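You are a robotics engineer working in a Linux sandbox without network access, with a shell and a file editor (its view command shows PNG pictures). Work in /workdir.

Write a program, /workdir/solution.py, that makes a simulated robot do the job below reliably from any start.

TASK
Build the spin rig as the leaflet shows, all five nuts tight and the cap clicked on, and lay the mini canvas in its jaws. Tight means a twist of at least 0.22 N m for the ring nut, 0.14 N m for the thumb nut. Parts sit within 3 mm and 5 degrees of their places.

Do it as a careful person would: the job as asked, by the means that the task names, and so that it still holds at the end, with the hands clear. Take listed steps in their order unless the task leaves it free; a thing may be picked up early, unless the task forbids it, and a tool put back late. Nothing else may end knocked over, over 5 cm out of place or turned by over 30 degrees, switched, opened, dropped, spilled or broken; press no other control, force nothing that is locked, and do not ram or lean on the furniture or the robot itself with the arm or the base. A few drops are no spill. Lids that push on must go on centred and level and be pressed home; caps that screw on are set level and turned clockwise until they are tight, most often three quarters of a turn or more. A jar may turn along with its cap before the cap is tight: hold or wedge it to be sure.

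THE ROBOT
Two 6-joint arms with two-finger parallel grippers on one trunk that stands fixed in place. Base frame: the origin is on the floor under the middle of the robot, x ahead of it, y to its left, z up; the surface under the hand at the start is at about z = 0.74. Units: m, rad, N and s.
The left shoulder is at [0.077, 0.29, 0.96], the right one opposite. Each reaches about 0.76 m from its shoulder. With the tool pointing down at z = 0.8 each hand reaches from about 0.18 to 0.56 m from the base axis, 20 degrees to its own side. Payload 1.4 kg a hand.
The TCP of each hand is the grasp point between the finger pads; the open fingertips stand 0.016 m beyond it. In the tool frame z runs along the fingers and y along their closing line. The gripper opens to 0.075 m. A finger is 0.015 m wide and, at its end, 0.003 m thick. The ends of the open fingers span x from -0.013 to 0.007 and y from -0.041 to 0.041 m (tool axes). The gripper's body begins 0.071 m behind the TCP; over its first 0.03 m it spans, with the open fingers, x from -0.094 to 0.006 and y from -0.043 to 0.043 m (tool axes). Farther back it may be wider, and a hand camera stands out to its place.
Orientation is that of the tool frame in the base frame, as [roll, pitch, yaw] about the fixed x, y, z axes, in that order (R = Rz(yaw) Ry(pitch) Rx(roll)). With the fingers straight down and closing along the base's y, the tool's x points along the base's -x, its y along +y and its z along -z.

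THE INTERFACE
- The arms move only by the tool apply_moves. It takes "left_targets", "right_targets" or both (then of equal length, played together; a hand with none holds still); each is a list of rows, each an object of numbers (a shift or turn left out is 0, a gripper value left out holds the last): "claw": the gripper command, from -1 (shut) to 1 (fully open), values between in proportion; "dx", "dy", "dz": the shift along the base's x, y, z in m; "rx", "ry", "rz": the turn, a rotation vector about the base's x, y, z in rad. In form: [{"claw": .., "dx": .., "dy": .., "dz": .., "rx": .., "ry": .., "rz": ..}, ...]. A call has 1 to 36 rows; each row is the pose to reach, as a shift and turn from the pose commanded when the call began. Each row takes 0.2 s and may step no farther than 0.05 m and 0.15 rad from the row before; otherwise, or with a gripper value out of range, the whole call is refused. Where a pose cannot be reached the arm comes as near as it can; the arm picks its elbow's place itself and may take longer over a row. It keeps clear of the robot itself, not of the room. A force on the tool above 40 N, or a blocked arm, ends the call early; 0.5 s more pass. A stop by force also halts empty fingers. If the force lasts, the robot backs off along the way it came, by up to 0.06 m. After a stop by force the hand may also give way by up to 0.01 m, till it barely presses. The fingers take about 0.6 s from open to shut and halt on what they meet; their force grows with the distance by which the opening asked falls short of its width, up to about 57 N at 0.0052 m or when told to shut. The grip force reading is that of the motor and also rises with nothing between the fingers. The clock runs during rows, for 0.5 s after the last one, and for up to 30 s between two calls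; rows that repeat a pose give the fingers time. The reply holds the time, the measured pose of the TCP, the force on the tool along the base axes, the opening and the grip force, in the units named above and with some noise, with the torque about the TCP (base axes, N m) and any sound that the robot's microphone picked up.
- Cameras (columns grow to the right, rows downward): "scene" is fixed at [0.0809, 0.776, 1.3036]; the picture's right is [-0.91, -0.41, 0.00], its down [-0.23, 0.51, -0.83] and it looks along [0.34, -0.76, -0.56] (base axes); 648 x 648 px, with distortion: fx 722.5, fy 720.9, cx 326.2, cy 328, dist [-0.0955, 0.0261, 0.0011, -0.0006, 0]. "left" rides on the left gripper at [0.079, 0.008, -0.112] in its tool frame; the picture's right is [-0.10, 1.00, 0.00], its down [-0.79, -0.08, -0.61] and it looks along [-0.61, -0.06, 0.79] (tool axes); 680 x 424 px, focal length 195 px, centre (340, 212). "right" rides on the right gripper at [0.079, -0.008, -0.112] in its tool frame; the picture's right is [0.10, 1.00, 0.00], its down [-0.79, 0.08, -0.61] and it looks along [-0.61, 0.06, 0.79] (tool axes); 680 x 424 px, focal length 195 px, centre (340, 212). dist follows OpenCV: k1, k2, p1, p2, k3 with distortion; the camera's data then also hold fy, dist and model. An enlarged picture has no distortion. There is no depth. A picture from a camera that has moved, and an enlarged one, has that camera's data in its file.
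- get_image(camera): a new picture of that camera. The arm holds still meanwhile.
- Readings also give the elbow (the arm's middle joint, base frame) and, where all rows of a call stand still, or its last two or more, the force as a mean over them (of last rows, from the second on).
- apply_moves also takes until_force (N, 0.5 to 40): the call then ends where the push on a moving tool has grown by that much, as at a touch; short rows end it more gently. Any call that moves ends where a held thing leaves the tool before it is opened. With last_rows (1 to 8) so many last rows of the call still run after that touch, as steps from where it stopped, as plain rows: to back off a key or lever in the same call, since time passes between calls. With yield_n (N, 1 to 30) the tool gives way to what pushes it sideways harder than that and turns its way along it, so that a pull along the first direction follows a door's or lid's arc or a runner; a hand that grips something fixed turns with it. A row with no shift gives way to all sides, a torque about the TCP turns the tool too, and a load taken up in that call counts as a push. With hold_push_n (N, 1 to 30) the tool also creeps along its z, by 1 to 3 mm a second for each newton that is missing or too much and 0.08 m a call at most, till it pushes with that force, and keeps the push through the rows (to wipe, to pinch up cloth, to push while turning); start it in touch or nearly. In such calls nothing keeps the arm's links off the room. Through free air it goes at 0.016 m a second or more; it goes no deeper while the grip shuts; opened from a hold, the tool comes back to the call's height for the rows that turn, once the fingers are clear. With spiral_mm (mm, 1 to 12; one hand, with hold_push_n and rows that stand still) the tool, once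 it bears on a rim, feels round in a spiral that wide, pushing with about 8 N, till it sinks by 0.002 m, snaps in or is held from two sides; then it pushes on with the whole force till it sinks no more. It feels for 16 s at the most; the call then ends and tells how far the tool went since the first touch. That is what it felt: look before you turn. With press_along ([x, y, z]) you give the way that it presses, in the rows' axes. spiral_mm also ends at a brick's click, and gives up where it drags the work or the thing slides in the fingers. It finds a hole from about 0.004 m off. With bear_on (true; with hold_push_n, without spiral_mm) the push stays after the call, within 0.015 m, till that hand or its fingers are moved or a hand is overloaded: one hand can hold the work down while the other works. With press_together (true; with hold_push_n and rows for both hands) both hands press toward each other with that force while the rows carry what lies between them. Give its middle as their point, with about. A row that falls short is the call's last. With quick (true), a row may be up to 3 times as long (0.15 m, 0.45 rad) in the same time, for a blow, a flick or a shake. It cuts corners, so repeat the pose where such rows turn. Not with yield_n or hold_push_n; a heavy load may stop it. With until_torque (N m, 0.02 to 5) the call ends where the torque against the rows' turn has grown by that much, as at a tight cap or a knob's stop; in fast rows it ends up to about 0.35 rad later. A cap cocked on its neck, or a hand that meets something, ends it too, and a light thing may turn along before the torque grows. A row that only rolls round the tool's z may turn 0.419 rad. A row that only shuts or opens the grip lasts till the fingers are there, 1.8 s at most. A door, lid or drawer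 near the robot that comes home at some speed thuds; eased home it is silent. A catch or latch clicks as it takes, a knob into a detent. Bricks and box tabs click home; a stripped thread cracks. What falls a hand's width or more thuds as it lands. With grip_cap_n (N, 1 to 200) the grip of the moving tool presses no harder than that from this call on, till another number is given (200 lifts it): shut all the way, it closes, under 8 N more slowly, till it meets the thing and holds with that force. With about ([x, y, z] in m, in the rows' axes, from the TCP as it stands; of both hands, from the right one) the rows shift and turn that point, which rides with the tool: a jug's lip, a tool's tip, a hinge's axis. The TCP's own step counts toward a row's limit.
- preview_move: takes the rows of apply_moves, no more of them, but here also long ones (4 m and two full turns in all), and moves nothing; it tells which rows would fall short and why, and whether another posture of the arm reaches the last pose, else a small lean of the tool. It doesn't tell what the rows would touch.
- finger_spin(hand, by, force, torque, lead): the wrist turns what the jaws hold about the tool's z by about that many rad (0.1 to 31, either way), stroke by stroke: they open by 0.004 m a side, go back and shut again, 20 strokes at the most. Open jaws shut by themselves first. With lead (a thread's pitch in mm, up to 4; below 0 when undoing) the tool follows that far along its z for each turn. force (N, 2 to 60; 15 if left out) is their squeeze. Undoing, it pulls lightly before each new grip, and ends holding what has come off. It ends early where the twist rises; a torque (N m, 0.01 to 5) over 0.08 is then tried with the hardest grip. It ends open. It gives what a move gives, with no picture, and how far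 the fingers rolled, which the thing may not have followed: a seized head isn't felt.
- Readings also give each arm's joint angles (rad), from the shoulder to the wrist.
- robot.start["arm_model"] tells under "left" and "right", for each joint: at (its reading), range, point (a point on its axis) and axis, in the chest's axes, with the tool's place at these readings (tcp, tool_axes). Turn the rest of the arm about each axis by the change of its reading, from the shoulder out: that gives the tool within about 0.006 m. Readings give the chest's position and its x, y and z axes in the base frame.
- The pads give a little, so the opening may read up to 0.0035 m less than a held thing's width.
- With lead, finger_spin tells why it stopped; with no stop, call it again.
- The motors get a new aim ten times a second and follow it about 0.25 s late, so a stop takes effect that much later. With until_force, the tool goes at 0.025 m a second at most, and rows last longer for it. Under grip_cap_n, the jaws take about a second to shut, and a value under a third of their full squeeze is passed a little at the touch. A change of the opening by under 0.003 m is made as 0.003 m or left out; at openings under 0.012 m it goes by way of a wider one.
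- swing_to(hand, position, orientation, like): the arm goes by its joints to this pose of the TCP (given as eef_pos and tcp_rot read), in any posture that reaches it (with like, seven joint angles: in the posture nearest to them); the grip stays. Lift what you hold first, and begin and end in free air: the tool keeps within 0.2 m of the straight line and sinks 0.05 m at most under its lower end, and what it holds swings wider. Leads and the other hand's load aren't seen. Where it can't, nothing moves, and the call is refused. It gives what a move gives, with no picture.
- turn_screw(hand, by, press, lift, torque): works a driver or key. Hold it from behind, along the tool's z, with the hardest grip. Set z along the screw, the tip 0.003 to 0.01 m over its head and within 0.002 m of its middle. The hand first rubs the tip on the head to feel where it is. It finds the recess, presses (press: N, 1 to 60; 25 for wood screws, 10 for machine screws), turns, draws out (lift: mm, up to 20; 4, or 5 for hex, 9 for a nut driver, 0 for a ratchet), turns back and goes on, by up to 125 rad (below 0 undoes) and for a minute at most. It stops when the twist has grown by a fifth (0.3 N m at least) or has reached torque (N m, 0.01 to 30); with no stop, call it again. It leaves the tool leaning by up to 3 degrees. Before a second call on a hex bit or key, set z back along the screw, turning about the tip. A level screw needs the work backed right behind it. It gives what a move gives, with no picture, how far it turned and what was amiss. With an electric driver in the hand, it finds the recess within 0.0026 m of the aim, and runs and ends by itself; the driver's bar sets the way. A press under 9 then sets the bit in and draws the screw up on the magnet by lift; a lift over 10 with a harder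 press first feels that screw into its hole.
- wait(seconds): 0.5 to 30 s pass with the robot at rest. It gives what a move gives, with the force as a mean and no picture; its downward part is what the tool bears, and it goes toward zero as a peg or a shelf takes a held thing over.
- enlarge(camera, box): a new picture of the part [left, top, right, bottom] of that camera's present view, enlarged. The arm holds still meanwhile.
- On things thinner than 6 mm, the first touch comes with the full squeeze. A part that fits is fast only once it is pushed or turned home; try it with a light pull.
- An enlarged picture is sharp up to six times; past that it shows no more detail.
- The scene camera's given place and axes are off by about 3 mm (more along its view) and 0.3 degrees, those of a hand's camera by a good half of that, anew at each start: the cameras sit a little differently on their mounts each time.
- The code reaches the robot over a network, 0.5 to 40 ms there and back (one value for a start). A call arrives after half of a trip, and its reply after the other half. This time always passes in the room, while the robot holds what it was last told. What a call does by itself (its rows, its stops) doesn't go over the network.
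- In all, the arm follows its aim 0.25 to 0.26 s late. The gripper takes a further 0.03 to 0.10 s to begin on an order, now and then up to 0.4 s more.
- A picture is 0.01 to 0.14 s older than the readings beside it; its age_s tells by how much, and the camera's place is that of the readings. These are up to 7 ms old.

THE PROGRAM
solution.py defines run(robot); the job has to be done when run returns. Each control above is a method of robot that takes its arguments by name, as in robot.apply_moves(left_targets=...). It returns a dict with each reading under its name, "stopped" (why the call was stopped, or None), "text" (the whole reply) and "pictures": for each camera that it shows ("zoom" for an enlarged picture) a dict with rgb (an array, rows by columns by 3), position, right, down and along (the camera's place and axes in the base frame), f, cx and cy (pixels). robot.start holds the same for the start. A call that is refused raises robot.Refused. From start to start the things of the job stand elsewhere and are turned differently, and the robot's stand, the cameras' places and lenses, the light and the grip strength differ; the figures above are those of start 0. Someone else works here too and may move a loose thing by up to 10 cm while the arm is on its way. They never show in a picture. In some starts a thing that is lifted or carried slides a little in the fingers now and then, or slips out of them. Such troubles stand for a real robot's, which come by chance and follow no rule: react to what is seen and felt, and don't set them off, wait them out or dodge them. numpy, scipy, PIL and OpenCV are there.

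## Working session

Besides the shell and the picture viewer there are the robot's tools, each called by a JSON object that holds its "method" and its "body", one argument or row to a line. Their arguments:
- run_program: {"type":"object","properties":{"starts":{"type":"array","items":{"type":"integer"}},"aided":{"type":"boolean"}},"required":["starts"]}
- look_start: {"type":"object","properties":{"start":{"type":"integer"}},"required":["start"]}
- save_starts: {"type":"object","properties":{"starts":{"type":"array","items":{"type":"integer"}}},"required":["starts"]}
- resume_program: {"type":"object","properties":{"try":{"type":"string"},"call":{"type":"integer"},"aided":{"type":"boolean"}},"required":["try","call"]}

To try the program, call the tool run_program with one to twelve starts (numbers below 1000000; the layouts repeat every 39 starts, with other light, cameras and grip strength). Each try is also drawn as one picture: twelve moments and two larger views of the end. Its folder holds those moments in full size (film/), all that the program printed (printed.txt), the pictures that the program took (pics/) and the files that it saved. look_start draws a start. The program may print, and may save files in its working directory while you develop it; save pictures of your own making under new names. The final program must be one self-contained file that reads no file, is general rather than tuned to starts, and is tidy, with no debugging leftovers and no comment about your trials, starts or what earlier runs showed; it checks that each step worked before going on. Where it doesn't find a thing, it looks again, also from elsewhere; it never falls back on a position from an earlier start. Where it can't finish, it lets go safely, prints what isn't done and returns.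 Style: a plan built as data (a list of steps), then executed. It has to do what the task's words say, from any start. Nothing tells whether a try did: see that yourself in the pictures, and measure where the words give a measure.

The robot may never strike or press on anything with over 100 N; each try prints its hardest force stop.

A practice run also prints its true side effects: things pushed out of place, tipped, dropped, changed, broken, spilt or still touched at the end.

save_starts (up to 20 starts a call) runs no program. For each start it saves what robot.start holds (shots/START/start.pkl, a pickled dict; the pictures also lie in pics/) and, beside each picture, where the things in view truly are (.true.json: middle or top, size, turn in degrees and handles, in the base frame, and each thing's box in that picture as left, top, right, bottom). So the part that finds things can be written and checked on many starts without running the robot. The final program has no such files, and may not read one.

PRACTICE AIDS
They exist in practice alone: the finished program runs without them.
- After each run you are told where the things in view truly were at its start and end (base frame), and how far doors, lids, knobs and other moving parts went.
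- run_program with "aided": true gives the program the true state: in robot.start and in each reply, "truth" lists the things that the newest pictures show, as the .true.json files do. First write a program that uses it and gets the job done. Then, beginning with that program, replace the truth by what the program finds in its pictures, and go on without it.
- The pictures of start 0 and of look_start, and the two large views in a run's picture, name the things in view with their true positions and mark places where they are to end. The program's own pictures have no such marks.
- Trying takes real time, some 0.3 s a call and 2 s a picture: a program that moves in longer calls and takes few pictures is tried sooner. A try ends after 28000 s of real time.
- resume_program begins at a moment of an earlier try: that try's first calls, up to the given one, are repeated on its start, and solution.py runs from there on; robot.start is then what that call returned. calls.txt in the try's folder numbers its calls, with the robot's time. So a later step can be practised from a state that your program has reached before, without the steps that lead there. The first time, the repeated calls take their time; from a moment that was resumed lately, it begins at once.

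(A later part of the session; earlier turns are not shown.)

```bash
cd /workdir; cat src/j_move.py src/k_look.py src/l_grasp.py
```

```text
# ---------------------------------------------------------------- moving without touching anything

AMPLE = 0.04
FINGER_GAP = 0.006
STANDOFF = 0.05
PARK = {'left': hand_pose((0.24, 0.47, 0.98), 0.5), 'right': hand_pose((0.24, -0.47, 0.98), -0.5)}
TRUNK = [(PLATFORM, np.eye(4), 0.002), (PEDESTALS, np.eye(4), 0.0)]
Mover = namedtuple('Mover', 'shape frames spacing margin')


def hand_movers(frames, tools, opening):
    """The solids of an arm in many postures, with how finely they are checked and how much room they want."""
    movers = [Mover(ARM_LINKS[link], frames[:, link], 0.025, 0.008) for link in (2, 3)]
    movers += [Mover(PALM, tools, 0.012, 0.003), Mover(CAMERA_STALK, tools, 0.012, 0.006)]
    for sign in FINGERS:
        fingers = tools @ pose((0, sign * opening / 2, 0))
        movers += [Mover(FINGERS[sign], fingers, 0.004, 0.0), Mover(FINGER_ROOTS[sign], fingers, 0.012, 0.003)]
    return movers


def arm_solids(world, arm):
    return [(shape, frame, 0.012) for shape, frame in world.robot_solids(arm) + [(CAMERA_STALK, arm.frame())]]


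def obstacles(world, arm, but=()):
    """All that this arm must keep clear of, but for the things named, what it holds, and an idle arm, which can make way."""
    solids = [(thing.shape, thing.frame(), 0.008 if thing.kind is STAND else 0.0) for thing in world.things
              if thing.known and thing not in but and not thing.rides_on(arm)]
    return solids + TRUNK + world.spared + (arm_solids(world, arm.partner) if arm.partner.grasp else [])


def room(movers, solids, floor=True, caution=1.0):
    """For each posture the least room, beyond this share of the margins, between the movers and the solids or the table."""
    least = np.full(len(movers[0].frames), AMPLE)
    middles = np.array([carry(frame, shape.ball[0]) for shape, frame, _ in solids])
    radii = np.array([shape.ball[1] + margin for shape, _, margin in solids])
    for shape, frames, spacing, margin in movers:
        points, (middle, radius), margin = shape.skin(spacing), shape.ball, caution * margin
        if floor:
            least = np.minimum(least, (frames[:, 2, :3] @ points.T).min(axis=1) + frames[:, 2, 3] - TABLE_Z - margin)
        centres = frames[:, :3, :3] @ middle + frames[:, :3, 3]
        apart = np.linalg.norm(centres[:, None] - middles, axis=2) - radii - radius - margin
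        for index in np.flatnonzero((apart < least[:, None]).any(axis=0)):
            solid, frame, extra = solids[index]
            back, extra = inverse(frame), caution * extra
            near = (solid.distance(carry(back, centres)) - radius - margin - extra < least) & (least > -0.002)
            if near.any():
                local = back @ frames[near]
                spots = points @ local[:, :3, :3].transpose(0, 2, 1) + local[:, None, :3, 3]
                close = np.linalg.norm(spots - solid.ball[0], axis=2) < solid.ball[1] + AMPLE
                distances = np.full(close.shape, np.inf)
                distances[close] = solid.distance(spots[close])
                least[near] = np.minimum(least[near], distances.min(axis=1) - margin - extra)
    return least


def hand_room(arm, joints, opening, solids):
    """The room that an arm has in many postures. The robot shuns its trunk by the motors' angles, so these count too."""
    read = link_frames(arm.side, joints - arm.twist(joints))
    return np.minimum(room(hand_movers(link_frames(arm.side, joints), arm.tool_at(joints), opening), solids, True, arm.caution),
                      room(hand_movers(read, read[:, 6], opening), TRUNK, False))


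def room_on_way(world, arm, joints):
    solids = obstacles(world, arm) + arm_solids(world, arm.partner)
    least = hand_room(arm, joints, arm.opening, solids)
    if arm.held:
        least = np.minimum(least, room([Mover(arm.held.shape, arm.tool_at(joints) @ arm.held.local, 0.006, 0.0)], solids))
    return least


def finger_room(world, arm):
    return room([Mover(finger.shape, finger.frame()[None], 0.004, 0.0) for finger in arm.fingers.values()], obstacles(world, arm))[0]


def stride(arm, start, end):
    """How many full rows lie between two postures."""
    tools = tool_frame(arm.side, np.linspace(start, end, 5))
    steps = np.array([gap(b, a) for a, b in zip(tools, tools[1:])])
    return 4 * max(np.linalg.norm(steps[:, :3], axis=1).max() / ROW_SHIFT, np.linalg.norm(steps[:, 3:], axis=1).max() / ROW_TURN)


def eased(count):
    """Shares of a way in count steps that start and end gently."""
    even = np.linspace(0, 1, count + 1)[1:]
    return 0.5 * even + 0.25 * (1 - np.cos(np.pi * even))


def route(world, arm, goal):
    """Postures between which the arm can go straight, by its joints, from where it is to goal."""
    ends = np.array([arm.joints(), goal])
    wanted = np.minimum(0.015, 0.8 * room_on_way(world, arm, ends) - 0.001)
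    tools = arm.tool_at(ends)
    for attempt in range(200):
        vias = []
        if attempt:
            level = max(tools[:, 2, 3]) + world.rng.uniform(0, min(0.02 * attempt, 0.16))
            asides = world.rng.normal(0, 0.0004 * attempt * (attempt % 2), (2, 3)) * (1, 1, 0)
            vias = np.array([arm.joints_for(shifted(tool, aside + (level - tool[2, 3]) * UP)) for tool, aside in zip(tools, asides)])
            wander = world.rng.normal(0, max(attempt - 12, 0) * 0.005, 6)
            vias = list(arm.in_range([vias[0], vias.mean(axis=0) + wander, vias[1]] if attempt > 12 else vias))
        corners = [ends[0]] + vias + [goal]
        way = np.vstack([np.linspace(a, b, int(3 * stride(arm, a, b)) + 2) for a, b in zip(corners, corners[1:])])
        from_ends = np.linalg.norm(arm.tool_at(way)[:, None, :3, 3] - tools[:, :3, 3], axis=2)
        rise = np.interp(attempt, (30, 150), (0.2, 0.03))
        if (room_on_way(world, arm, way) >= np.minimum((wanted + rise * from_ends).min(axis=1), 0.015)).all():
            return corners
    raise NoRoom('no free way for the %s arm' % arm.side)


def checked(arm, done):
    """Raises Trouble unless a move ran to its end with its load still in the fingers."""
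    if arm.held and arm.opening < arm.grasp.width - 0.005:
        thing, arm.held, arm.grasp = arm.held, None, None
        thing.lose()
        raise Dropped('the %s slipped out of the fingers' % thing.kind.name)
    if not done:
        raise Trouble('the %s arm was stopped on its way' % arm.side)


def travel(world, arm, goal):
    """Takes the arm to these joint angles through free air."""
    if np.abs(goal - arm.joints()).max() > 0.004:
        corners = route(world, arm, goal)
        path = [a + np.outer(eased(int(1.5 * stride(arm, a, b)) + 2), b - a) for a, b in zip(corners, corners[1:])]
        checked(arm, arm.follow(np.vstack(path)))
        if arm.held:
            arm.held.doubt(doubts(0.3, 0.3, 0.7, 0.3))


def line_to(arm, tool, pace):
    """Joint angles for a straight move of the tool, at most pace far a row."""
    start = arm.frame()
    step = gap(tool, start)
    count = int(1.3 * max(length(step[:3]) / pace, length(step[3:]) / (8 * pace))) + 1
    return arm.joints_for(np.array([nudged(start, share * step) for share in eased(count)]))


def glide(arm, tool, pace=0.015, **options):
    """Takes the tool straight to this pose."""
    checked(arm, arm.follow(line_to(arm, tool, pace), **options))


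def backed(tools, distance):
    return tools @ pose((0, 0, -distance))


def raised(tools, distance):
    return pose(distance * UP) @ tools


def draw_away(world, arm, lift):
    """Lifts the hand, edging away from what stands close and out from under what hangs over its load."""
    def way(aside):
        far = length(aside) > 0.02
        corners = [0 * UP] + [0.008 * UP, aside + 0.008 * UP] * far + [aside + lift * UP]
        shifts = [a + share * (b - a) for a, b in zip(corners, corners[1:]) for share in eased(int(length(b - a) / 0.009) + 2)]
        return arm.joints_for(np.array([shifted(arm.frame(), shift) for shift in shifts]))

    def merit(aside):
        rooms = np.minimum(room_on_way(world, arm, way(aside)), 0.01)
        return rooms.mean() + 3 * min(rooms[2:].min(), 0) - 0.04 * length(aside) + min(arm.leeway(way(aside)).min() - 0.02, 0)
    ring = np.array([(np.cos(a), np.sin(a), 0) for a in np.arange(8) * np.pi / 4])
    aside = max([0 * UP, *(0.018 * ring)], key=merit)
    if room_on_way(world, arm, way(aside))[2:].min() < 0.001:
        aside = max([aside, *(0.045 * ring), *(0.08 * ring)], key=merit)
    checked(arm, arm.follow(way(aside)))


def open_hand(arm):
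    if arm.held:
        arm.held.put(None, arm.held.frame(), doubts(1.5, 1.5, 2, 2))
    arm.held = arm.grasp = None
    if arm.claw == -1:
        arm.open_to(max(arm.opening, 0.014) + 2 * FINGER_GAP)


def let_go(arm):
    """Opens the fingers and draws the hand back."""
    open_hand(arm)
    glide(arm, backed(arm.frame(), STANDOFF))


def back_off(world, arm):
    """Takes a hand into free air: an empty one backward, a full one upward till its load is off the rig's pegs."""
    if arm.held:
        *aside, height = carry(inverse(world.one(BASE).frame()), arm.held.frame()[:3, 3])
        wanted = 0.115 if length(aside) < 0.14 else 0.04
        if height < wanted - 0.005:
            glide(arm, raised(arm.frame(), wanted - height), 0.005, free=False)
    elif arm.grasp or arm.claw == -1 or finger_room(world, arm) < 0.01:
        let_go(arm)


def park(world, arm):
    travel(world, arm, arm.in_range(arm.joints_for(PARK[arm.side])))
# ---------------------------------------------------------------- looking

# Where the left hand looks from: position, heading, tilt. The right hand's places are mirrored.
VIEWPOINTS = (
    (((0.36, -0.03, 0.93), 0.8, 0), ((0.33, 0.16, 0.93), -1.7, 0), ((0.30, 0.12, 0.98), -0.5, 0),
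     ((0.30, 0.30, 0.98), 0, 0), ((0.45, 0.28, 0.97), 0, 0.1), ((0.42, 0.42, 0.97), -0.9, 0.3)),
    (((0.56, 0.28, 1.0), 0, 0.5), ((0.52, 0.48, 0.97), 0.2, 0.3), ((0.33, 0.50, 0.96), 0.3, 0), ((0.50, 0.05, 1.0), -0.2, 0.2)),
    (((0.58, 0.22, 0.97), 1.2, 0.3), ((0.56, 0.46, 0.96), -1.1, 0.2), ((0.27, 0.33, 0.93), 1.6, 0), ((0.30, 0.0, 0.93), -1.2, 0)))
FINGER_BOX = [270, 160, 410, 247]


def box_round(arm, points):
    """The part of the camera's view that shows these points."""
    lens = arm.lens
    pixels = np.clip(lens.project(carry(inverse(arm.camera.frame()), points)), 0, (lens.width, lens.height))
    low, high = pixels.min(axis=0), pixels.max(axis=0)
    size = np.array([lens.width, lens.height]) * np.clip(((high - low) / (lens.width, lens.height)).max(), 1 / 3.4, 1)
    corner = np.clip((low + high - size) / 2, 0, (lens.width, lens.height) - size)
    return [int(value) for value in (*corner, *(corner + size))]


def close_up(arm, point, radius):
    """An enlarged picture of a ball in the room."""
    return arm.picture(box_round(arm, point + radius * np.vstack([arm.camera.frame()[:3, :2].T, -arm.camera.frame()[:3, :2].T])))


def in_sight(world, arm, view, things, most):
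    """Those of the things that this view should show well."""
    back, blockers = inverse(arm.camera.frame()), world.blockers(arm, things)
    counts = {}
    for thing in things:
        frame = back @ thing.frame()
        if thing.kind.large or frame[2, 3] > 0.05 and view.holds(view.project(carry(frame, thing.shape.ball[0])), 8):
            near = [item for item in blockers if may_cover(thing.shape, frame, *item[:2])]
            counts[thing] = len(visible_edges(Term(view, thing.shape, frame, near))[0])
    return [thing for thing in sorted(counts, key=lambda thing: -counts[thing])[:most] if counts[thing] >= 20]


def take_bearings(world, arm, view):
    """Learns from the things in a wide picture where the camera stands, and tells which of them are plainly not there."""
    things = in_sight(world, arm, view, [thing for thing in world.things if thing.known and thing.kind not in (STAND, RISER)
                                         and not thing.rides_on(arm)], 8)
    if not things:
        return []
    sighting = world.sight(arm, [view], things, draws=1200)
    sure = len(world.believe(sighting, 0.6)) > len(things) / 2
    return [thing for thing in things if sure and sighting.support[thing] < 0.3 and sighting.count[thing] >= FEW_POINTS]


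def shoot(world, arm, view):
    take_bearings(world, arm, view)
    return Shot(world, arm, view)


def find_camera(world, arm):
    """Learns how the camera sits on the hand from where it sees the open fingers."""
    world.believe(world.sight(arm, [arm.picture(FINGER_BOX)], list(arm.fingers.values()),
                              ((2, 6), (2, 3), (1, 3), (0, 3), (0, 2)), draws=0))


def find_base(world, arm, view):
    """Finds the base with an arm whose errors are not known yet."""
    base, shot, best = world.one(BASE), Shot(world, arm, view), (0.65, None)
    for guess in Sweep([shot], 0.008).guesses(BASE, np.eye(4), 3, True):
        base.put(None, guess.frame, doubts(20, 0.1, 0.05, 0))
        sighting = world.sight(arm, [shot.view], [base], draws=1500)
        if sighting.count[base] > 40 and sighting.support[base] > best[0]:
            best = sighting.support[base], guess.frame
    if best[1] is not None:
        base.put(None, best[1], doubts(20, 0.1, 0.05, 0))
        base.known = bool(world.believe(world.sight(arm, [shot.view], [base], draws=1500)))


def look_round(world, arm):
    """The shots that an arm can take where it stands: one, or none while it has nothing to take its bearings from."""
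    view = arm.picture()
    if not any(thing.known for thing in world.things):
        find_base(world, arm, view)
    return [shoot(world, arm, view)] if any(thing.known for thing in world.things) else []


def tour(world, viewpoints):
    """Shots of the table from these places, taken by one arm after the other."""
    shots = []
    for arm, sign in zip(world.arms, (1, -1)):
        for (x, y, z), heading, tilt in viewpoints:
            goal = arm.in_range(arm.joints_for(hand_pose((x, sign * y, z), sign * heading, tilt)))
            if room_on_way(world, arm, goal[None])[0] > 0.015:
                travel(world, arm, goal)
                shots += look_round(world, arm)
        park(world, arm)
    return shots


def review(world, shots):
    """The shots with their cameras placed anew by all that has been found since they were taken."""
    stances, reviewed = [arm.stance() for arm in world.arms], []
    for shot in shots:
        shot.arm.take_stance(*shot.stance)
        reviewed.append(shoot(world, shot.arm, shot.view))
        shot.arm.take_stance(*stances[world.arms.index(shot.arm)])
    return reviewed


def survey(world, needed):
    """Looks over the table, from more and more places, till the needed things are found."""
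    shots, wanted = [], [thing for thing in world.things if thing.kind not in (BOARD, RISER)]
    for stage, viewpoints in enumerate(VIEWPOINTS):
        shots += tour(world, viewpoints)
        if not world.one(STAND).known:
            census(world, shots, [thing for thing in wanted if thing.kind.large or thing.kind in (HUB, JAW, SLEEVE)], least=0.85)
            shots = review(world, review(world, shots))
        census(world, shots, wanted)
        if stage and not all(thing.known for thing in needed):
            census(world, shots, wanted, fallen=True, least=0.75 if stage < len(VIEWPOINTS) - 1 else 0.65)
        find_supports(world, shots)
        if all(thing.known for thing in needed):
            return


def find_near(world, arm, views, thing):
    """Looks for a thing round the place where it was, in pictures that the arm has just taken. Tells whether it is there."""
    place = thing.middle()[:2]
    thing.lose()
    reach = 0.13 + 2 * thing.shape.ball[1]
    census(world, [Shot(world, arm, view) for view in views], [thing], (place - reach, place + reach), least=0.85)
    LOG('NEAR', thing.kind.name, thing.known, (thing.middle()[:2] - place) * 1000)
    return thing.known


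def notice_changes(world, arm):
    """Takes bearings, and follows those things in sight that have been moved."""
    view = arm.picture()
    for thing in take_bearings(world, arm, view):
        frame = thing.frame()
        if thing.parent is None and thing.kind in KIT and not find_near(world, arm, [view], thing):
            thing.found(frame)


def find_again(world, arm, thing):
    """Looks for a thing in what the arm sees now, else from all over the table."""
    if not find_near(world, arm, [arm.picture()], thing):
        back_off(world, arm)
        survey(world, [thing])
    if not thing.known:
        raise Trouble('the %s was not found' % thing.kind.name)
# ---------------------------------------------------------------- choosing grasps

PAD_POINT = 0.011
FAIR_COST, BEARABLE_COST = 2.5, 4.0
PITCHES = (0, 10, -10, 20, -20, 30, -30, 38, 45, 51)
DIPS = np.array([0, 4, 8, 12, 17]) * DEG
Choice = namedtuple('Choice', 'cost arm grasp index', defaults=[0])


class Grasp(namedtuple('Grasp', 'tool width force cost dip', defaults=[0.0])):
    """The pose of the tool on a part. Fingers that cannot come in level dip against it, and tilt it by as much when they shut."""

    @property
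    def hover(self):
        """How far above its seat the part is let go, for the fingertips to stay free."""
        return max(1.5 * MM - carry(self.tool, FINGERTIP)[:, 2].min(), 0)


def pinches(width, tip, x=0.0, azimuths=(0,), force=40, cost=0.0, pitches=PITCHES):
    """Grasps from above, this many mm wide, with the fingertips reaching down to tip mm over the part's foot."""
    grasps = []
    for azimuth, pitch in itertools.product(azimuths, np.multiply(pitches, DEG)):
        height = tip * MM + 0.005 * np.cos(pitch) + 0.0055 * abs(np.sin(pitch))
        tool = backed(hand_pose((x * MM, 0, height), azimuth * DEG, pitch), PAD_POINT)
        grasps.append(Grasp(tool, width * MM, force, cost + 0.6 * abs(pitch)))
    return grasps


def bar_pinches(places):
    return [grasp for x in places for grasp in pinches(30, 2, x, (0, 180), 55, x / 150)]


def washer_pinches(width):
    return pinches(width, -2) + pinches(width, 1, cost=0.3)


def dipped(tool, dip):
    """A tool that lies about level, with its fingers turned downward by dip."""
    return nudged(tool, np.r_[0, 0, 0, dip * unit(np.cross(UP, tool[:3, 2]))])


def corner_grips():
    """Grasps of the canvas by the faces of its frame at a corner; those of one dip stand together."""
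    return [Grasp(dipped(hand_pose((-0.0635, -0.0635, 0.008), heading * DEG, np.pi / 2) @ upright(0, 0, 0, flip * DEG), dip),
                  0.016, 25, 4 * dip + abs(heading - 45) / 200, dip)
            for dip in DIPS for heading in range(-15, 106, 15) for flip in (-90, 90)]


GRASPS = {
    CANVAS: corner_grips(),
    WASHER: washer_pinches(32), CAGE: washer_pinches(32), WIDE_WASHER: washer_pinches(40),
    BUSH: pinches(14, 20), SLEEVE: pinches(46, 14, force=30), HUB: pinches(21.2, 20),
    LOWER_BAR: bar_pinches((24, 55)), UPPER_BAR: bar_pinches((33, 58)),
    RING_NUT: pinches(36, 2.5), THUMB_NUT: pinches(19.6, 2.5), CAP: pinches(18, 2.5),
    JAW: pinches(22, 11, -21, [180]) + pinches(21.5, 11, -20.75, (90, -90), cost=0.4) + pinches(22, 11, -21, cost=0.7),
}


def spins(kind):
    """The turns about its axis after which a thing offers the same grasps."""
    step = 15 * DEG if kind is HUB or not kind.period else kind.period
    return np.array([upright(0, 0, 0, yaw) for yaw in np.arange(0, 2 * np.pi - 0.01, step)])


def strain(arm, joints):
    """How awkward postures are; infinite where they cannot be taken."""
    leeway = arm.leeway(joints)
    cost = 0.03 / (np.maximum(leeway, 0) + 0.02) + 0.5 * np.maximum(1.0 - joints[..., 2], 0) + 0.04 * joints[..., 5] ** 2
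    return np.where(leeway > 0.03, cost, np.inf)


def rate(arm, stations, opening, solids):
    """The cost of taking the hand to each of many poses; stations holds them and the poses on the way there."""
    joints = arm.joints_for(stations)
    costs, least = strain(arm, joints).max(axis=0), np.full(joints.shape[1], AMPLE)
    for cameras in stations[:3] @ arm.camera.local:
        sight_lines = np.linspace(stations[0, :, :3, 3], cameras[:, :3, 3], 12)
        costs[PLATFORM.distance(sight_lines.reshape(-1, 3)).reshape(12, -1).min(axis=0) < 0.008] += BEARABLE_COST
    for postures in joints:
        open_to = np.isfinite(costs) & (least > 0)
        if open_to.any():
            least[open_to] = np.minimum(least[open_to], hand_room(arm, postures[open_to], opening, solids))
    return np.where(least > 0, costs + 0.002 / (np.abs(least) + 0.002), np.inf)


def rate_grasps(arm, frames, grasps, solids, lift, hovering=False):
    """For each grasp and each pose of a thing, the cost of holding it there and of lifting it this far."""
    costs = np.full((len(grasps), len(frames)), np.inf)
    for width in {grasp.width for grasp in grasps}:
        rows = [i for i, grasp in enumerate(grasps) if grasp.width == width]
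        tools = np.vstack([raised(frames @ grasps[i].tool, hovering * grasps[i].hover) for i in rows])
        stations = np.array([tools, backed(tools, STANDOFF / 2), backed(tools, STANDOFF), raised(tools, lift)])
        costs[rows] = rate(arm, stations, width + 2 * FINGER_GAP, solids).reshape(len(rows), -1)
    return costs


def rate_picks(world, arm, thing, grasps):
    """For each grasp of a thing where it lies the least cost, and the grasp turned as it has to be for that."""
    turns = spins(thing.kind)
    costs = rate_grasps(arm, thing.frame() @ turns, grasps, obstacles(world, arm), STANDOFF if thing.kind.large else 0.015)
    tools = thing.frame() @ turns[None] @ np.array([grasp.tool for grasp in grasps])[:, None]
    costs += 0.12 * np.minimum(np.abs(arm.joints_for(backed(tools, STANDOFF)) - arm.joints()).max(axis=2), 1.5)
    return [Choice(row.min() + grasp.cost, arm, grasp._replace(tool=turns[row.argmin()] @ grasp.tool))
            for grasp, row in zip(grasps, costs)]


def rate_places(world, arm, thing, grasps, goals, lift):
    """For each grasp and each goal of a thing, the cost of setting it down there."""
    flat = goals.reshape(-1, 4, 4)
    costs = rate_grasps(arm, flat, grasps, obstacles(world, arm, [thing]), lift, True)
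    loose = obstacles(world, arm, [thing] + [other for other in world.things if other.fitted])
    costs += np.where(room([Mover(thing.shape, flat, 0.006, 0.0)], loose, False) > 0.004, 0, np.inf)
    return costs.reshape((len(grasps),) + goals.shape[:-2])


def best_pick(world, thing, onward, arms):
    """The best way to take a thing; onward tells for each arm what each of its grasps will cost afterwards."""
    choices = []
    for arm in arms:
        useful = np.flatnonzero(np.isfinite(onward[arm]))
        if len(useful):
            picks = rate_picks(world, arm, thing, [GRASPS[thing.kind][i] for i in useful])
            choices += [pick._replace(cost=pick.cost + onward[arm][i], index=i) for i, pick in zip(useful, picks) if pick.cost < np.inf]
    return min(choices, key=lambda choice: choice.cost, default=None)
```

```bash
cd /workdir; cat src/m_handle.py src/n_mount.py src/o_rotor.py
```

```text
# ---------------------------------------------------------------- taking and setting down

PIVOTS = np.array([0, 20, -20, 40, -40, 60, -60, 80, -80]) * DEG
SLIDING = np.array([3 * MM, 0.3 * MM, 3 * MM, 1.5 * DEG, 9 * DEG, 1.5 * DEG])


def spot_of(thing, margin=0.012):
    return thing.middle(), thing.shape.ball[1] + margin


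def neighbours(world, thing):
    """What a thing rests on, and may be fitted together with it."""
    return [world.one(BOARD)] if thing.kind.on_rib(thing.frame()) and world.one(BOARD).known else []


def scan_rotor(world, arm):
    """Tries all turns of the rotor on a picture, and takes the one that meets clearly the most edges."""
    hub = world.one(HUB)
    parts = [part for part in world.rotor() if part.kind.period and (part is not hub or len(world.rotor()) == 1)]
    radius = max(part.shape.ball[1] for part in parts)
    view, back = close_up(arm, hub.middle(), radius + 0.03), inverse(arm.camera.frame())
    view = view.level(int(np.log2(max(view.focal * radius / length(carry(back, hub.middle())) / 60, 1))))
    blockers = [item for item in world.blockers(arm, parts) if item[0].ball[1] > 0.021]
    angles, merits = np.arange(0, 360 if len(parts) > 2 else 180) * DEG, []
    for angle in angles:
        with hub.turned(angle):
            edges = [visible_edges(Term(view, part.shape, back @ part.frame(), blockers), 2.0) for part in parts]
        merits.append(sum(np.sum(view.edginess(pixels[None], normals) - 0.2) for _, pixels, normals in edges if len(pixels)))
    LOG('scan', np.argmax(merits), np.max(merits) - np.median(merits))
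    if np.max(merits) > np.median(merits) + 12:
        hub.local = hub.local @ upright(0, 0, 0, angles[np.argmax(merits)])


def watch_rig(world, arm, spot, also=(), rocking=0.2):
    """Fits the rig, and what else is named, to a close-up of a (point, radius) spot.

    Returns the picture and those of the things named that did not fit well.
    """
    for effort, (yaw, tilt) in enumerate(((1.5, rocking), (9, 1.5), (3, 0.5))):
        if effort == 2 and world.rotor():
            world.settle_rotor()
            scan_rotor(world, arm)
        world.loosen_rotor(yaw, tilt)
        view = close_up(arm, *spot)
        shown = in_sight(world, arm, view, [thing for thing in world.things if thing.fitted and thing not in also], 6)
        if not shown and not also:
            return view, []
        sighting = world.sight(arm, [view], list(also) + shown)
        telling = [thing for thing in shown if thing.kind in BARS + (JAW,)] or shown
        support = np.average([sighting.support[thing] for thing in telling] + [1], weights=[sighting.count[thing] for thing in telling] + [1])
        if support > (0.6, 0.5, 0.35)[effort]:
            doubtful = world.doubtful(sighting, also)
            world.believe(sighting, but=doubtful)
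            return view, doubtful
        LOG('  RIG?', effort, support)
    find_again(world, arm, world.one(BASE))
    raise Trouble('the rig was not where it had been')


def servo(arm, target, observe, point, tolerance, tries):
    """Looks and moves till the tool is on the pose that target gives, as judged at a point in the tool's axes."""
    for attempt in range(tries + 1):
        observe()
        miss = carry(target(), point) - carry(arm.frame(), point)
        tilt = length(gap(target(), arm.frame())[3:])
        LOG('  servo', miss * 1000, 'tilt %.1f' % (tilt / DEG))
        if attempt == tries or (length(miss[:2]) < tolerance and abs(miss[2]) < 1.3 * tolerance and tilt < 1.5 * DEG):
            return length(miss)
        glide(arm, target(), 0.008)


def inspect(world, arm, thing):
    """Has a close look at a thing, and finds it again if it is not where it was."""
    if thing.fitted:
        watch_rig(world, arm, (carry(arm.frame(), (0, 0, 0.02)), 0.08))
        return
    view, frames = close_up(arm, *spot_of(thing, 0.02)), [thing.frame()]
    sighting = world.sight(arm, [view], [thing] + neighbours(world, thing))
    if not world.doubtful(sighting, [thing]):
        world.believe(sighting)
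        return
    if thing.kind.on_rib(thing.frame()):
        frames += [upright(*thing.middle()[:2], TABLE_Z, yaw) @ thing.kind.usual[yaw > 0] for yaw in range(7)]
    if world.refit(arm, view, thing, frames, thing.kind.doubts_at(thing.frame(), 4)) < SEEN:
        find_again(world, arm, thing)
        raise Trouble('the %s was not where it had been' % thing.kind.name)


def refit_held(world, arm, view):
    """Finds how the held thing has slid or pivoted in the fingers."""
    pad = arm.frame() @ pose((0, 0, PAD_POINT))
    frames = [pad @ pose(rotation=turn((0, angle, 0))) @ inverse(pad) @ arm.held.frame() for angle in PIVOTS]
    if world.refit(arm, view, arm.held, frames, SLIDING) < 0.8 * SEEN:
        raise Trouble('the %s does not sit well in the fingers' % arm.held.kind.name)


def watch_held(world, arm):
    view = close_up(arm, *spot_of(arm.held))
    sighting = world.sight(arm, [view], [arm.held])
    if world.doubtful(sighting, [arm.held]):
        refit_held(world, arm, view)
    else:
        world.believe(sighting)


def go_before(world, arm, tool):
    """Takes the hand to this pose, with the other arm out of the way, and looks round."""
    if not arm.partner.grasp:
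        park(world, arm.partner)
    travel(world, arm, arm.joints_for(tool))
    notice_changes(world, arm)


def approach(world, thing, choice, onward):
    """Takes a hand to before the thing, and tells which grasp is best now that it has been seen from near."""
    for _ in range(3):
        arm = choice.arm
        LOG('approach', thing.kind.name, arm.side, 'cost %.2f' % choice.cost, choice.index)
        go_before(world, arm, backed(thing.frame() @ choice.grasp.tool, STANDOFF))
        inspect(world, arm, thing)
        choice = best_pick(world, thing, onward, [arm]) or best_pick(world, thing, onward, world.arms)
        if choice is None:
            raise NoRoom('the %s cannot be taken as it lies' % thing.kind.name)
        if choice.arm is arm and length(gap(thing.frame() @ choice.grasp.tool, arm.frame())[3:]) < 0.6:
            break
    return choice


def close_in(world, arm, thing, target, tolerance):
    """Looks and moves till the open fingers stand round a thing."""
    if servo(arm, target, lambda: inspect(world, arm, thing), (0, 0, PAD_POINT), tolerance, 3) > 0.005:
        raise Trouble('the fingers did not get round the %s' % thing.kind.name)


def reach_round(world, arm, thing, grasp):
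    """Brings the open fingers round a thing."""
    def target(distance=0.0):
        return backed(thing.frame() @ grasp.tool, distance)
    arm.open_to(grasp.width + 2 * FINGER_GAP)
    travel(world, arm, arm.joints_for(target(STANDOFF)))
    glide(arm, target(0.022))
    close_in(world, arm, thing, lambda: target(0.022), 0.0025)
    glide(arm, target(), 0.008)
    close_in(world, arm, thing, target, 0.0014)
    arm.grasp = grasp


def shut_on(arm, thing, force):
    arm.shut(force)
    LOG('  shut %.1f of %.1f' % (arm.opening * 1000, arm.grasp.width * 1000))
    if not -0.0045 < arm.opening - arm.grasp.width < 0.001 + 0.04 * arm.grasp.dip:
        raise Trouble('the %s is not between the fingers as it should be' % thing.kind.name)


def grip(world, arm, thing, grasp):
    reach_round(world, arm, thing, grasp)
    shut_on(arm, thing, grasp.force)


def take_in_hand(arm, thing):
    """Notes that the gripped thing now rides with the hand, squared and centred by the pads."""
    nominal = inverse(dipped(arm.grasp.tool, -arm.grasp.dip))
    step = gap(inverse(arm.frame()) @ thing.frame(), nominal) * (1, 0, 1, 0, 1, 0)
    thing.put(arm, arm.frame() @ nudged(nominal, step), np.array([1 * MM, 0.3 * MM, 0.8 * MM, 2 * DEG, 2 * DEG, 1.5 * DEG]))
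    arm.held, thing.fitted = thing, False


def pick(world, thing, choice, onward):
    """Takes a loose thing up, and tells how it was taken."""
    choice = approach(world, thing, choice, onward)
    arm = choice.arm
    grip(world, arm, thing, choice.grasp)
    take_in_hand(arm, thing)
    if thing.kind is CANVAS:
        glide(arm, raised(arm.frame(), 0.03 + 0.19 * choice.grasp.dip), 0.006)
    elif thing.frame()[2, 3] > TABLE_Z + 0.025:
        back_off(world, arm)
    else:
        draw_away(world, arm, STANDOFF)
    watch_held(world, arm)
    LOG('  in hand', gap(thing.local, inverse(arm.grasp.tool)) * ([1000] * 3 + [57.3] * 3))
    return choice


def as_held(arm):
    return arm.grasp._replace(tool=inverse(arm.held.local))
# ---------------------------------------------------------------- fitting a held part onto the rig

PASSED = 0.0023
IN_HAND_DRIFT = np.array([0.2 * MM, 0.05 * MM, 0.2 * MM, 0.2 * DEG, 0.6 * DEG, 0.2 * DEG])
ABOVE_ENTRY = 0.015
LIGHT_PUSH = 1.3


def check_seat(world, arm, thing, peg, felt=True):
    """Looks whether a fitted part lies where it is thought to. It may also hang higher on its peg, or have fallen off."""
    place = thing.local
    view, doubtful = watch_rig(world, arm, (thing.middle(), 0.08), [thing])
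    if felt and not doubtful:
        return
    frames = [thing.parent.frame() @ raised(place, height) for height in np.arange(0, peg + 0.003, 0.005)]
    support = world.refit(arm, view, thing, frames, doubts(1.2, 2.5, 1.5 if thing.kind.large else 5, 4 if thing.kind.period else 0))
    off = gap(thing.local, place)
    if support > WELL_SEEN and (length(off[:2]) > 0.003 or off[2] > 0.0025 or length(off[3:5]) > 4.5 * DEG):
        thing.put(None, thing.frame(), doubts(1, 1, 2, 2))
        thing.fitted = False
        raise Trouble('the %s does not lie on its seat' % thing.kind.name)
    if support < (0.7 * SEEN if felt else WELL_SEEN):
        thing.lose()
        raise Dropped('the %s is not on the rig' % thing.kind.name)
    thing.put(thing.parent, thing.parent.frame() @ place, doubts(0.5, 0.7, 0.7, 2 if thing.kind.period else 0))


class Mating:
    """A held part on its way down onto its seat, which is given in the axes of the part that carries it.

    catches are the heights above the seat at which it may catch, the highest first.
    """

    def __init__(self, world, arm, carrier, seat, catches):
        self.world, self.arm, self.thing, self.carrier, self.seat, self.catches = world, arm, arm.held, carrier, seat, catches
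        self.misjudged, self.rocks = 0.0, arm.held.kind in (JAW, THUMB_NUT, CANVAS)
        self.hold = arm.held.local

    def tool(self, height, aside=(0, 0, 0), lean=(0, 0, 0)):
        return nudged(self.carrier.frame() @ self.seat, np.r_[(height + self.misjudged) * UP + aside, lean]) @ inverse(self.thing.local)

    def miss(self):
        return gap(self.thing.frame(), self.carrier.frame() @ self.seat)

    def height(self):
        return self.miss()[2] - self.misjudged

    def observe(self):
        """Looks at the part and its seat."""
        middle = (self.carrier.frame() @ self.seat + self.thing.frame())[:3, 3] / 2
        touching = self.height() < self.catches[0] + 0.002
        self.thing.doubt(IN_HAND_DRIFT * (1 + touching))
        view, slid = watch_rig(self.world, self.arm, (middle, 0.075), [self.thing], 1.5 if self.rocks and touching else 0.2)
        if slid:
            refit_held(self.world, self.arm, view)
        LOG('   miss', self.miss() * ([1000] * 3 + [57.3] * 3))
        if length(gap(self.thing.local, self.hold)[3:]) > 20 * DEG:
            raise Trouble('the %s has turned in the fingers' % self.thing.kind.name)

    def centre(self, height):
        glide(self.arm, self.tool(height), 0.006)
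        servo(self.arm, lambda: self.tool(height), self.observe, self.thing.local[:3, 3], 0.0012, 3)

    def feel_height(self):
        """Sets the part on the peg beside its hole, to learn how far its height is misjudged."""
        aside = 0.005 * unit(self.arm.frame()[:3, 1] * (1, 1, 0))
        glide(self.arm, self.tool(self.catches[0] + 0.004, aside), 0.004)
        glide(self.arm, self.tool(self.catches[0] - 0.004, aside), 0.003, free=False)
        self.misjudged = float(np.clip(self.height() - self.catches[0], -0.003, 0.003))
        LOG('   felt', self.miss() * ([1000] * 3 + [57.3] * 3))

    def sweep(self, way, tilt=7 * DEG, push=LIGHT_PUSH, reach=0.0055):
        """Dips one side of the part's hole, draws that side in against the peg and levels the part, bearing down lightly."""
        height, rows = self.height(), np.arange(1, 19)
        offsets = np.interp(rows, (0, 4, 10, 15, 18), (self.miss()[:3] @ way, 0.0025, -reach, -0.7 * reach, 0))
        tilts = np.interp(rows, (0, 4, 10, 15), (0, tilt, tilt, 0))
        tools = [self.tool(height, way * offset, np.cross(UP, way) * lean) for offset, lean in zip(offsets, tilts)]
        checked(self.arm, self.arm.follow(self.arm.joints_for(np.array(tools)), rest=0, free=False,
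                                          bend=self.arm.bend_for(-push * UP, self.thing.frame()[:3, 3])))
        LOG('   swept', self.miss() * ([1000] * 3 + [57.3] * 3))

    def wag(self, angle, push=LIGHT_PUSH):
        """Turns the part to and fro, bearing down lightly."""
        angles = np.interp(np.arange(1, 19), (0, 4, 13, 18), (0, angle, -angle, 0))
        tools = [self.tool(self.height(), lean=yaw * UP) for yaw in angles]
        checked(self.arm, self.arm.follow(self.arm.joints_for(np.array(tools)), rest=0, free=False,
                                          bend=self.arm.bend_for(-push * UP, self.thing.frame()[:3, 3])))
        LOG('   wagged', self.miss() * ([1000] * 3 + [57.3] * 3))

    def feel_way(self, stalls):
        """Works a part that has caught. It is swept along the fingers' closing line, since it would pivot in them otherwise."""
        if self.thing.kind in BARS and self.height() < 0.012:
            self.wag(min(2 + 1.5 * stalls, 10) * DEG * (-1) ** stalls)
        else:
            way = turn(self.world.rng.normal(0, 0.1 * stalls) * UP) @ unit(self.arm.frame()[:3, 1] * (1, 1, 0))
            self.sweep(way if way @ self.miss()[:3] > 0 else -way)

    def pass_below(self, level, aim):
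        """Lowers the part toward aim till it is seen to be below level, feeling for the way where it catches."""
        lowest, stalls = self.height(), 0
        while stalls < 15:
            if stalls % 5 == 4:
                self.centre(self.height() + 0.004)
            glide(self.arm, self.tool(max(aim, self.height() - (0.005 if stalls else 0.014))), 0.003, free=False)
            LOG('   sank %.1f' % (aim * 1000), self.miss() * ([1000] * 3 + [57.3] * 3))
            if self.rocks or not level < self.height() < lowest - 0.004:
                self.observe()
            if self.height() < level:
                return
            if self.height() < lowest - 0.004:
                lowest, stalls = self.height(), 0
            else:
                stalls += 1
                self.feel_way(stalls)
        raise Trouble('the %s does not go down onto its seat' % self.thing.kind.name)

    def sink(self, floor):
        """Lowers the part past all catches till it is this high above its seat."""
        for catch in self.catches:
            if self.height() > catch + 0.006:
                self.pass_below(catch + 0.006, catch + 0.002)
            if self.height() > catch - PASSED:
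                self.pass_below(catch - PASSED, max(catch - 2 * PASSED, floor - 0.002))
        self.pass_below(floor + PASSED, floor - 0.002)

    def press(self):
        """Bears down on the part harder and harder till it snaps home, and eases off again. Tells whether it snapped."""
        arm, joints = self.arm, self.arm.joints()
        bend = arm.bend_for(-UP, self.thing.frame()[:3, 3])
        for force in range(6, 37, 6):
            done = arm.follow(np.tile(arm.joints(), (3, 1)), free=False, bend=np.outer(force - np.array([4, 2, 0]), bend))
            LOG('   pressed', force, self.miss() * ([1000] * 3 + [57.3] * 3), arm.force, arm.heard)
            if 'snap' in arm.heard or not done:
                break
        arm.follow(np.tile(joints, (3, 1)), rest=0, free=False, bend=np.outer((0.6, 0.3, 0), force * bend))
        return 'snap' in arm.heard

    def start(self):
        """Carries the part to just above its first catch."""
        go_before(self.world, self.arm, self.tool(self.catches[0] + ABOVE_ENTRY))
        self.observe()
        self.centre(self.catches[0] + 0.003)

    def leave(self, rest=0.0):
        """Lets go of the part and checks that it lies on its seat, or this high above it."""
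        thing, felt = self.thing, self.arm.held is not None
        let_go(self.arm)
        thing.put(self.carrier, self.carrier.frame() @ raised(self.seat, rest), doubts(0.4, 1.0 if rest else 0.3, 0.5, 1.0 if thing.kind.period else 0))
        thing.known = thing.fitted = True
        self.world.settle_rotor()
        if thing.kind is HUB:
            scan_rotor(self.world, self.arm)
        check_seat(self.world, self.arm, thing, self.catches[0] - rest, felt)
        LOG('SITS', thing.kind.name, gap(thing.local, self.seat) * ([1000] * 3 + [57.3] * 3))
# ---------------------------------------------------------------- turning the rotor

NOTCH = 15 * DEG
ROLL_STEP = 0.13
NECK_CRANKS = pinches(21.2, 22, 0, range(0, 360, 30), 20, pitches=(0, 20))
BAR_CRANKS = [grasp for x in (-42, 42) for grasp in pinches(30, 2, x, (0, 180), 20, pitches=(0, -20, 20))]


def free_turns(world):
    """The turns, in whole notches and the least first, through which the rotor can go without touching anything."""
    parts, axis = world.rotor(), world.one(HUB).frame()
    solids = [(thing.shape, thing.frame(), 0.0) for thing in world.things if thing.known and not thing.fitted and not thing.parent] + TRUNK
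    turns = [0.0]
    for sign in (-1, 1):
        angles = sign * np.arange(1, 37) * NOTCH / 3
        moves = np.array([axis @ upright(0, 0, 0, angle) @ inverse(axis) for angle in angles])
        free = room([Mover(part.shape, moves @ part.frame(), 0.008, 0.0) for part in parts], solids, False) > 0.003
        turns += list(angles[np.logical_and.accumulate(free)][2::3])
    return sorted(turns, key=abs)


def turning_cost(angle):
    return 0.7 + 0.1 * abs(angle) if angle else 0


def roll(arm, axis, angle, drift=np.zeros(6), **options):
    """Turns the hand, as far as its joints allow, about the z axis of a frame that drifts meanwhile. Tells whether nothing stopped it."""
    start, shares = inverse(axis) @ arm.frame(), eased(int(1.25 * abs(angle) / ROLL_STEP) + 2)
    path = arm.joints_for(np.array([nudged(axis, share * drift) @ upright(0, 0, 0, share * angle) @ start for share in shares]))
    within = np.logical_and.accumulate(arm.leeway(path) >= min(0.015, arm.leeway(path[0])))
    return arm.follow(path[within], **options)


def best_crank(world, angle):
    """The best grasp for turning the rotor so far, in the axes of the part that is taken, and that part."""
    hub, bars = world.one(HUB), [part for part in world.rotor() if part.kind in BARS]
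    options, grasps = [], BAR_CRANKS if bars else NECK_CRANKS
    for arm, part in itertools.product(world.arms, bars or [hub]):
        costs = np.zeros(len(grasps))
        for share in np.linspace(0, 1, int(abs(angle) / (2 * NOTCH)) + 2):
            with hub.turned(share * angle):
                costs = np.maximum(costs, rate_grasps(arm, part.frame()[None], grasps, obstacles(world, arm), STANDOFF)[:, 0])
        options += [(Choice(cost + grasp.cost, arm, grasp), part) for cost, grasp in zip(costs, grasps)]
    return min(options, key=lambda option: option[0].cost)


def turn_rotor(world, angle):
    """Takes the rotor near its middle and turns it, in two goes if one is too much for the arms."""
    hub, ((cost, arm, grasp, _), part) = world.one(HUB), best_crank(world, angle)
    LOG('turn rotor %.0f' % (angle / DEG), arm.side, cost)
    if cost > BEARABLE_COST and abs(angle) > 2.5 * NOTCH:
        turn_rotor(world, angle / 2)
        return turn_rotor(world, angle / 2)
    if cost == np.inf:
        raise NoRoom('the rotor cannot be turned')
    go_before(world, arm, backed(part.frame() @ grasp.tool, STANDOFF))
    grip(world, arm, part, grasp)
    before = arm.frame()
    done = roll(arm, hub.frame(), angle)
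    hub.local = hub.local @ upright(0, 0, 0, yaw_of(arm.frame() @ inverse(before)))
    world.settle_rotor()
    checked(arm, done)
    let_go(arm)
    inspect(world, arm, hub)
    if part is hub:
        scan_rotor(world, arm)
```

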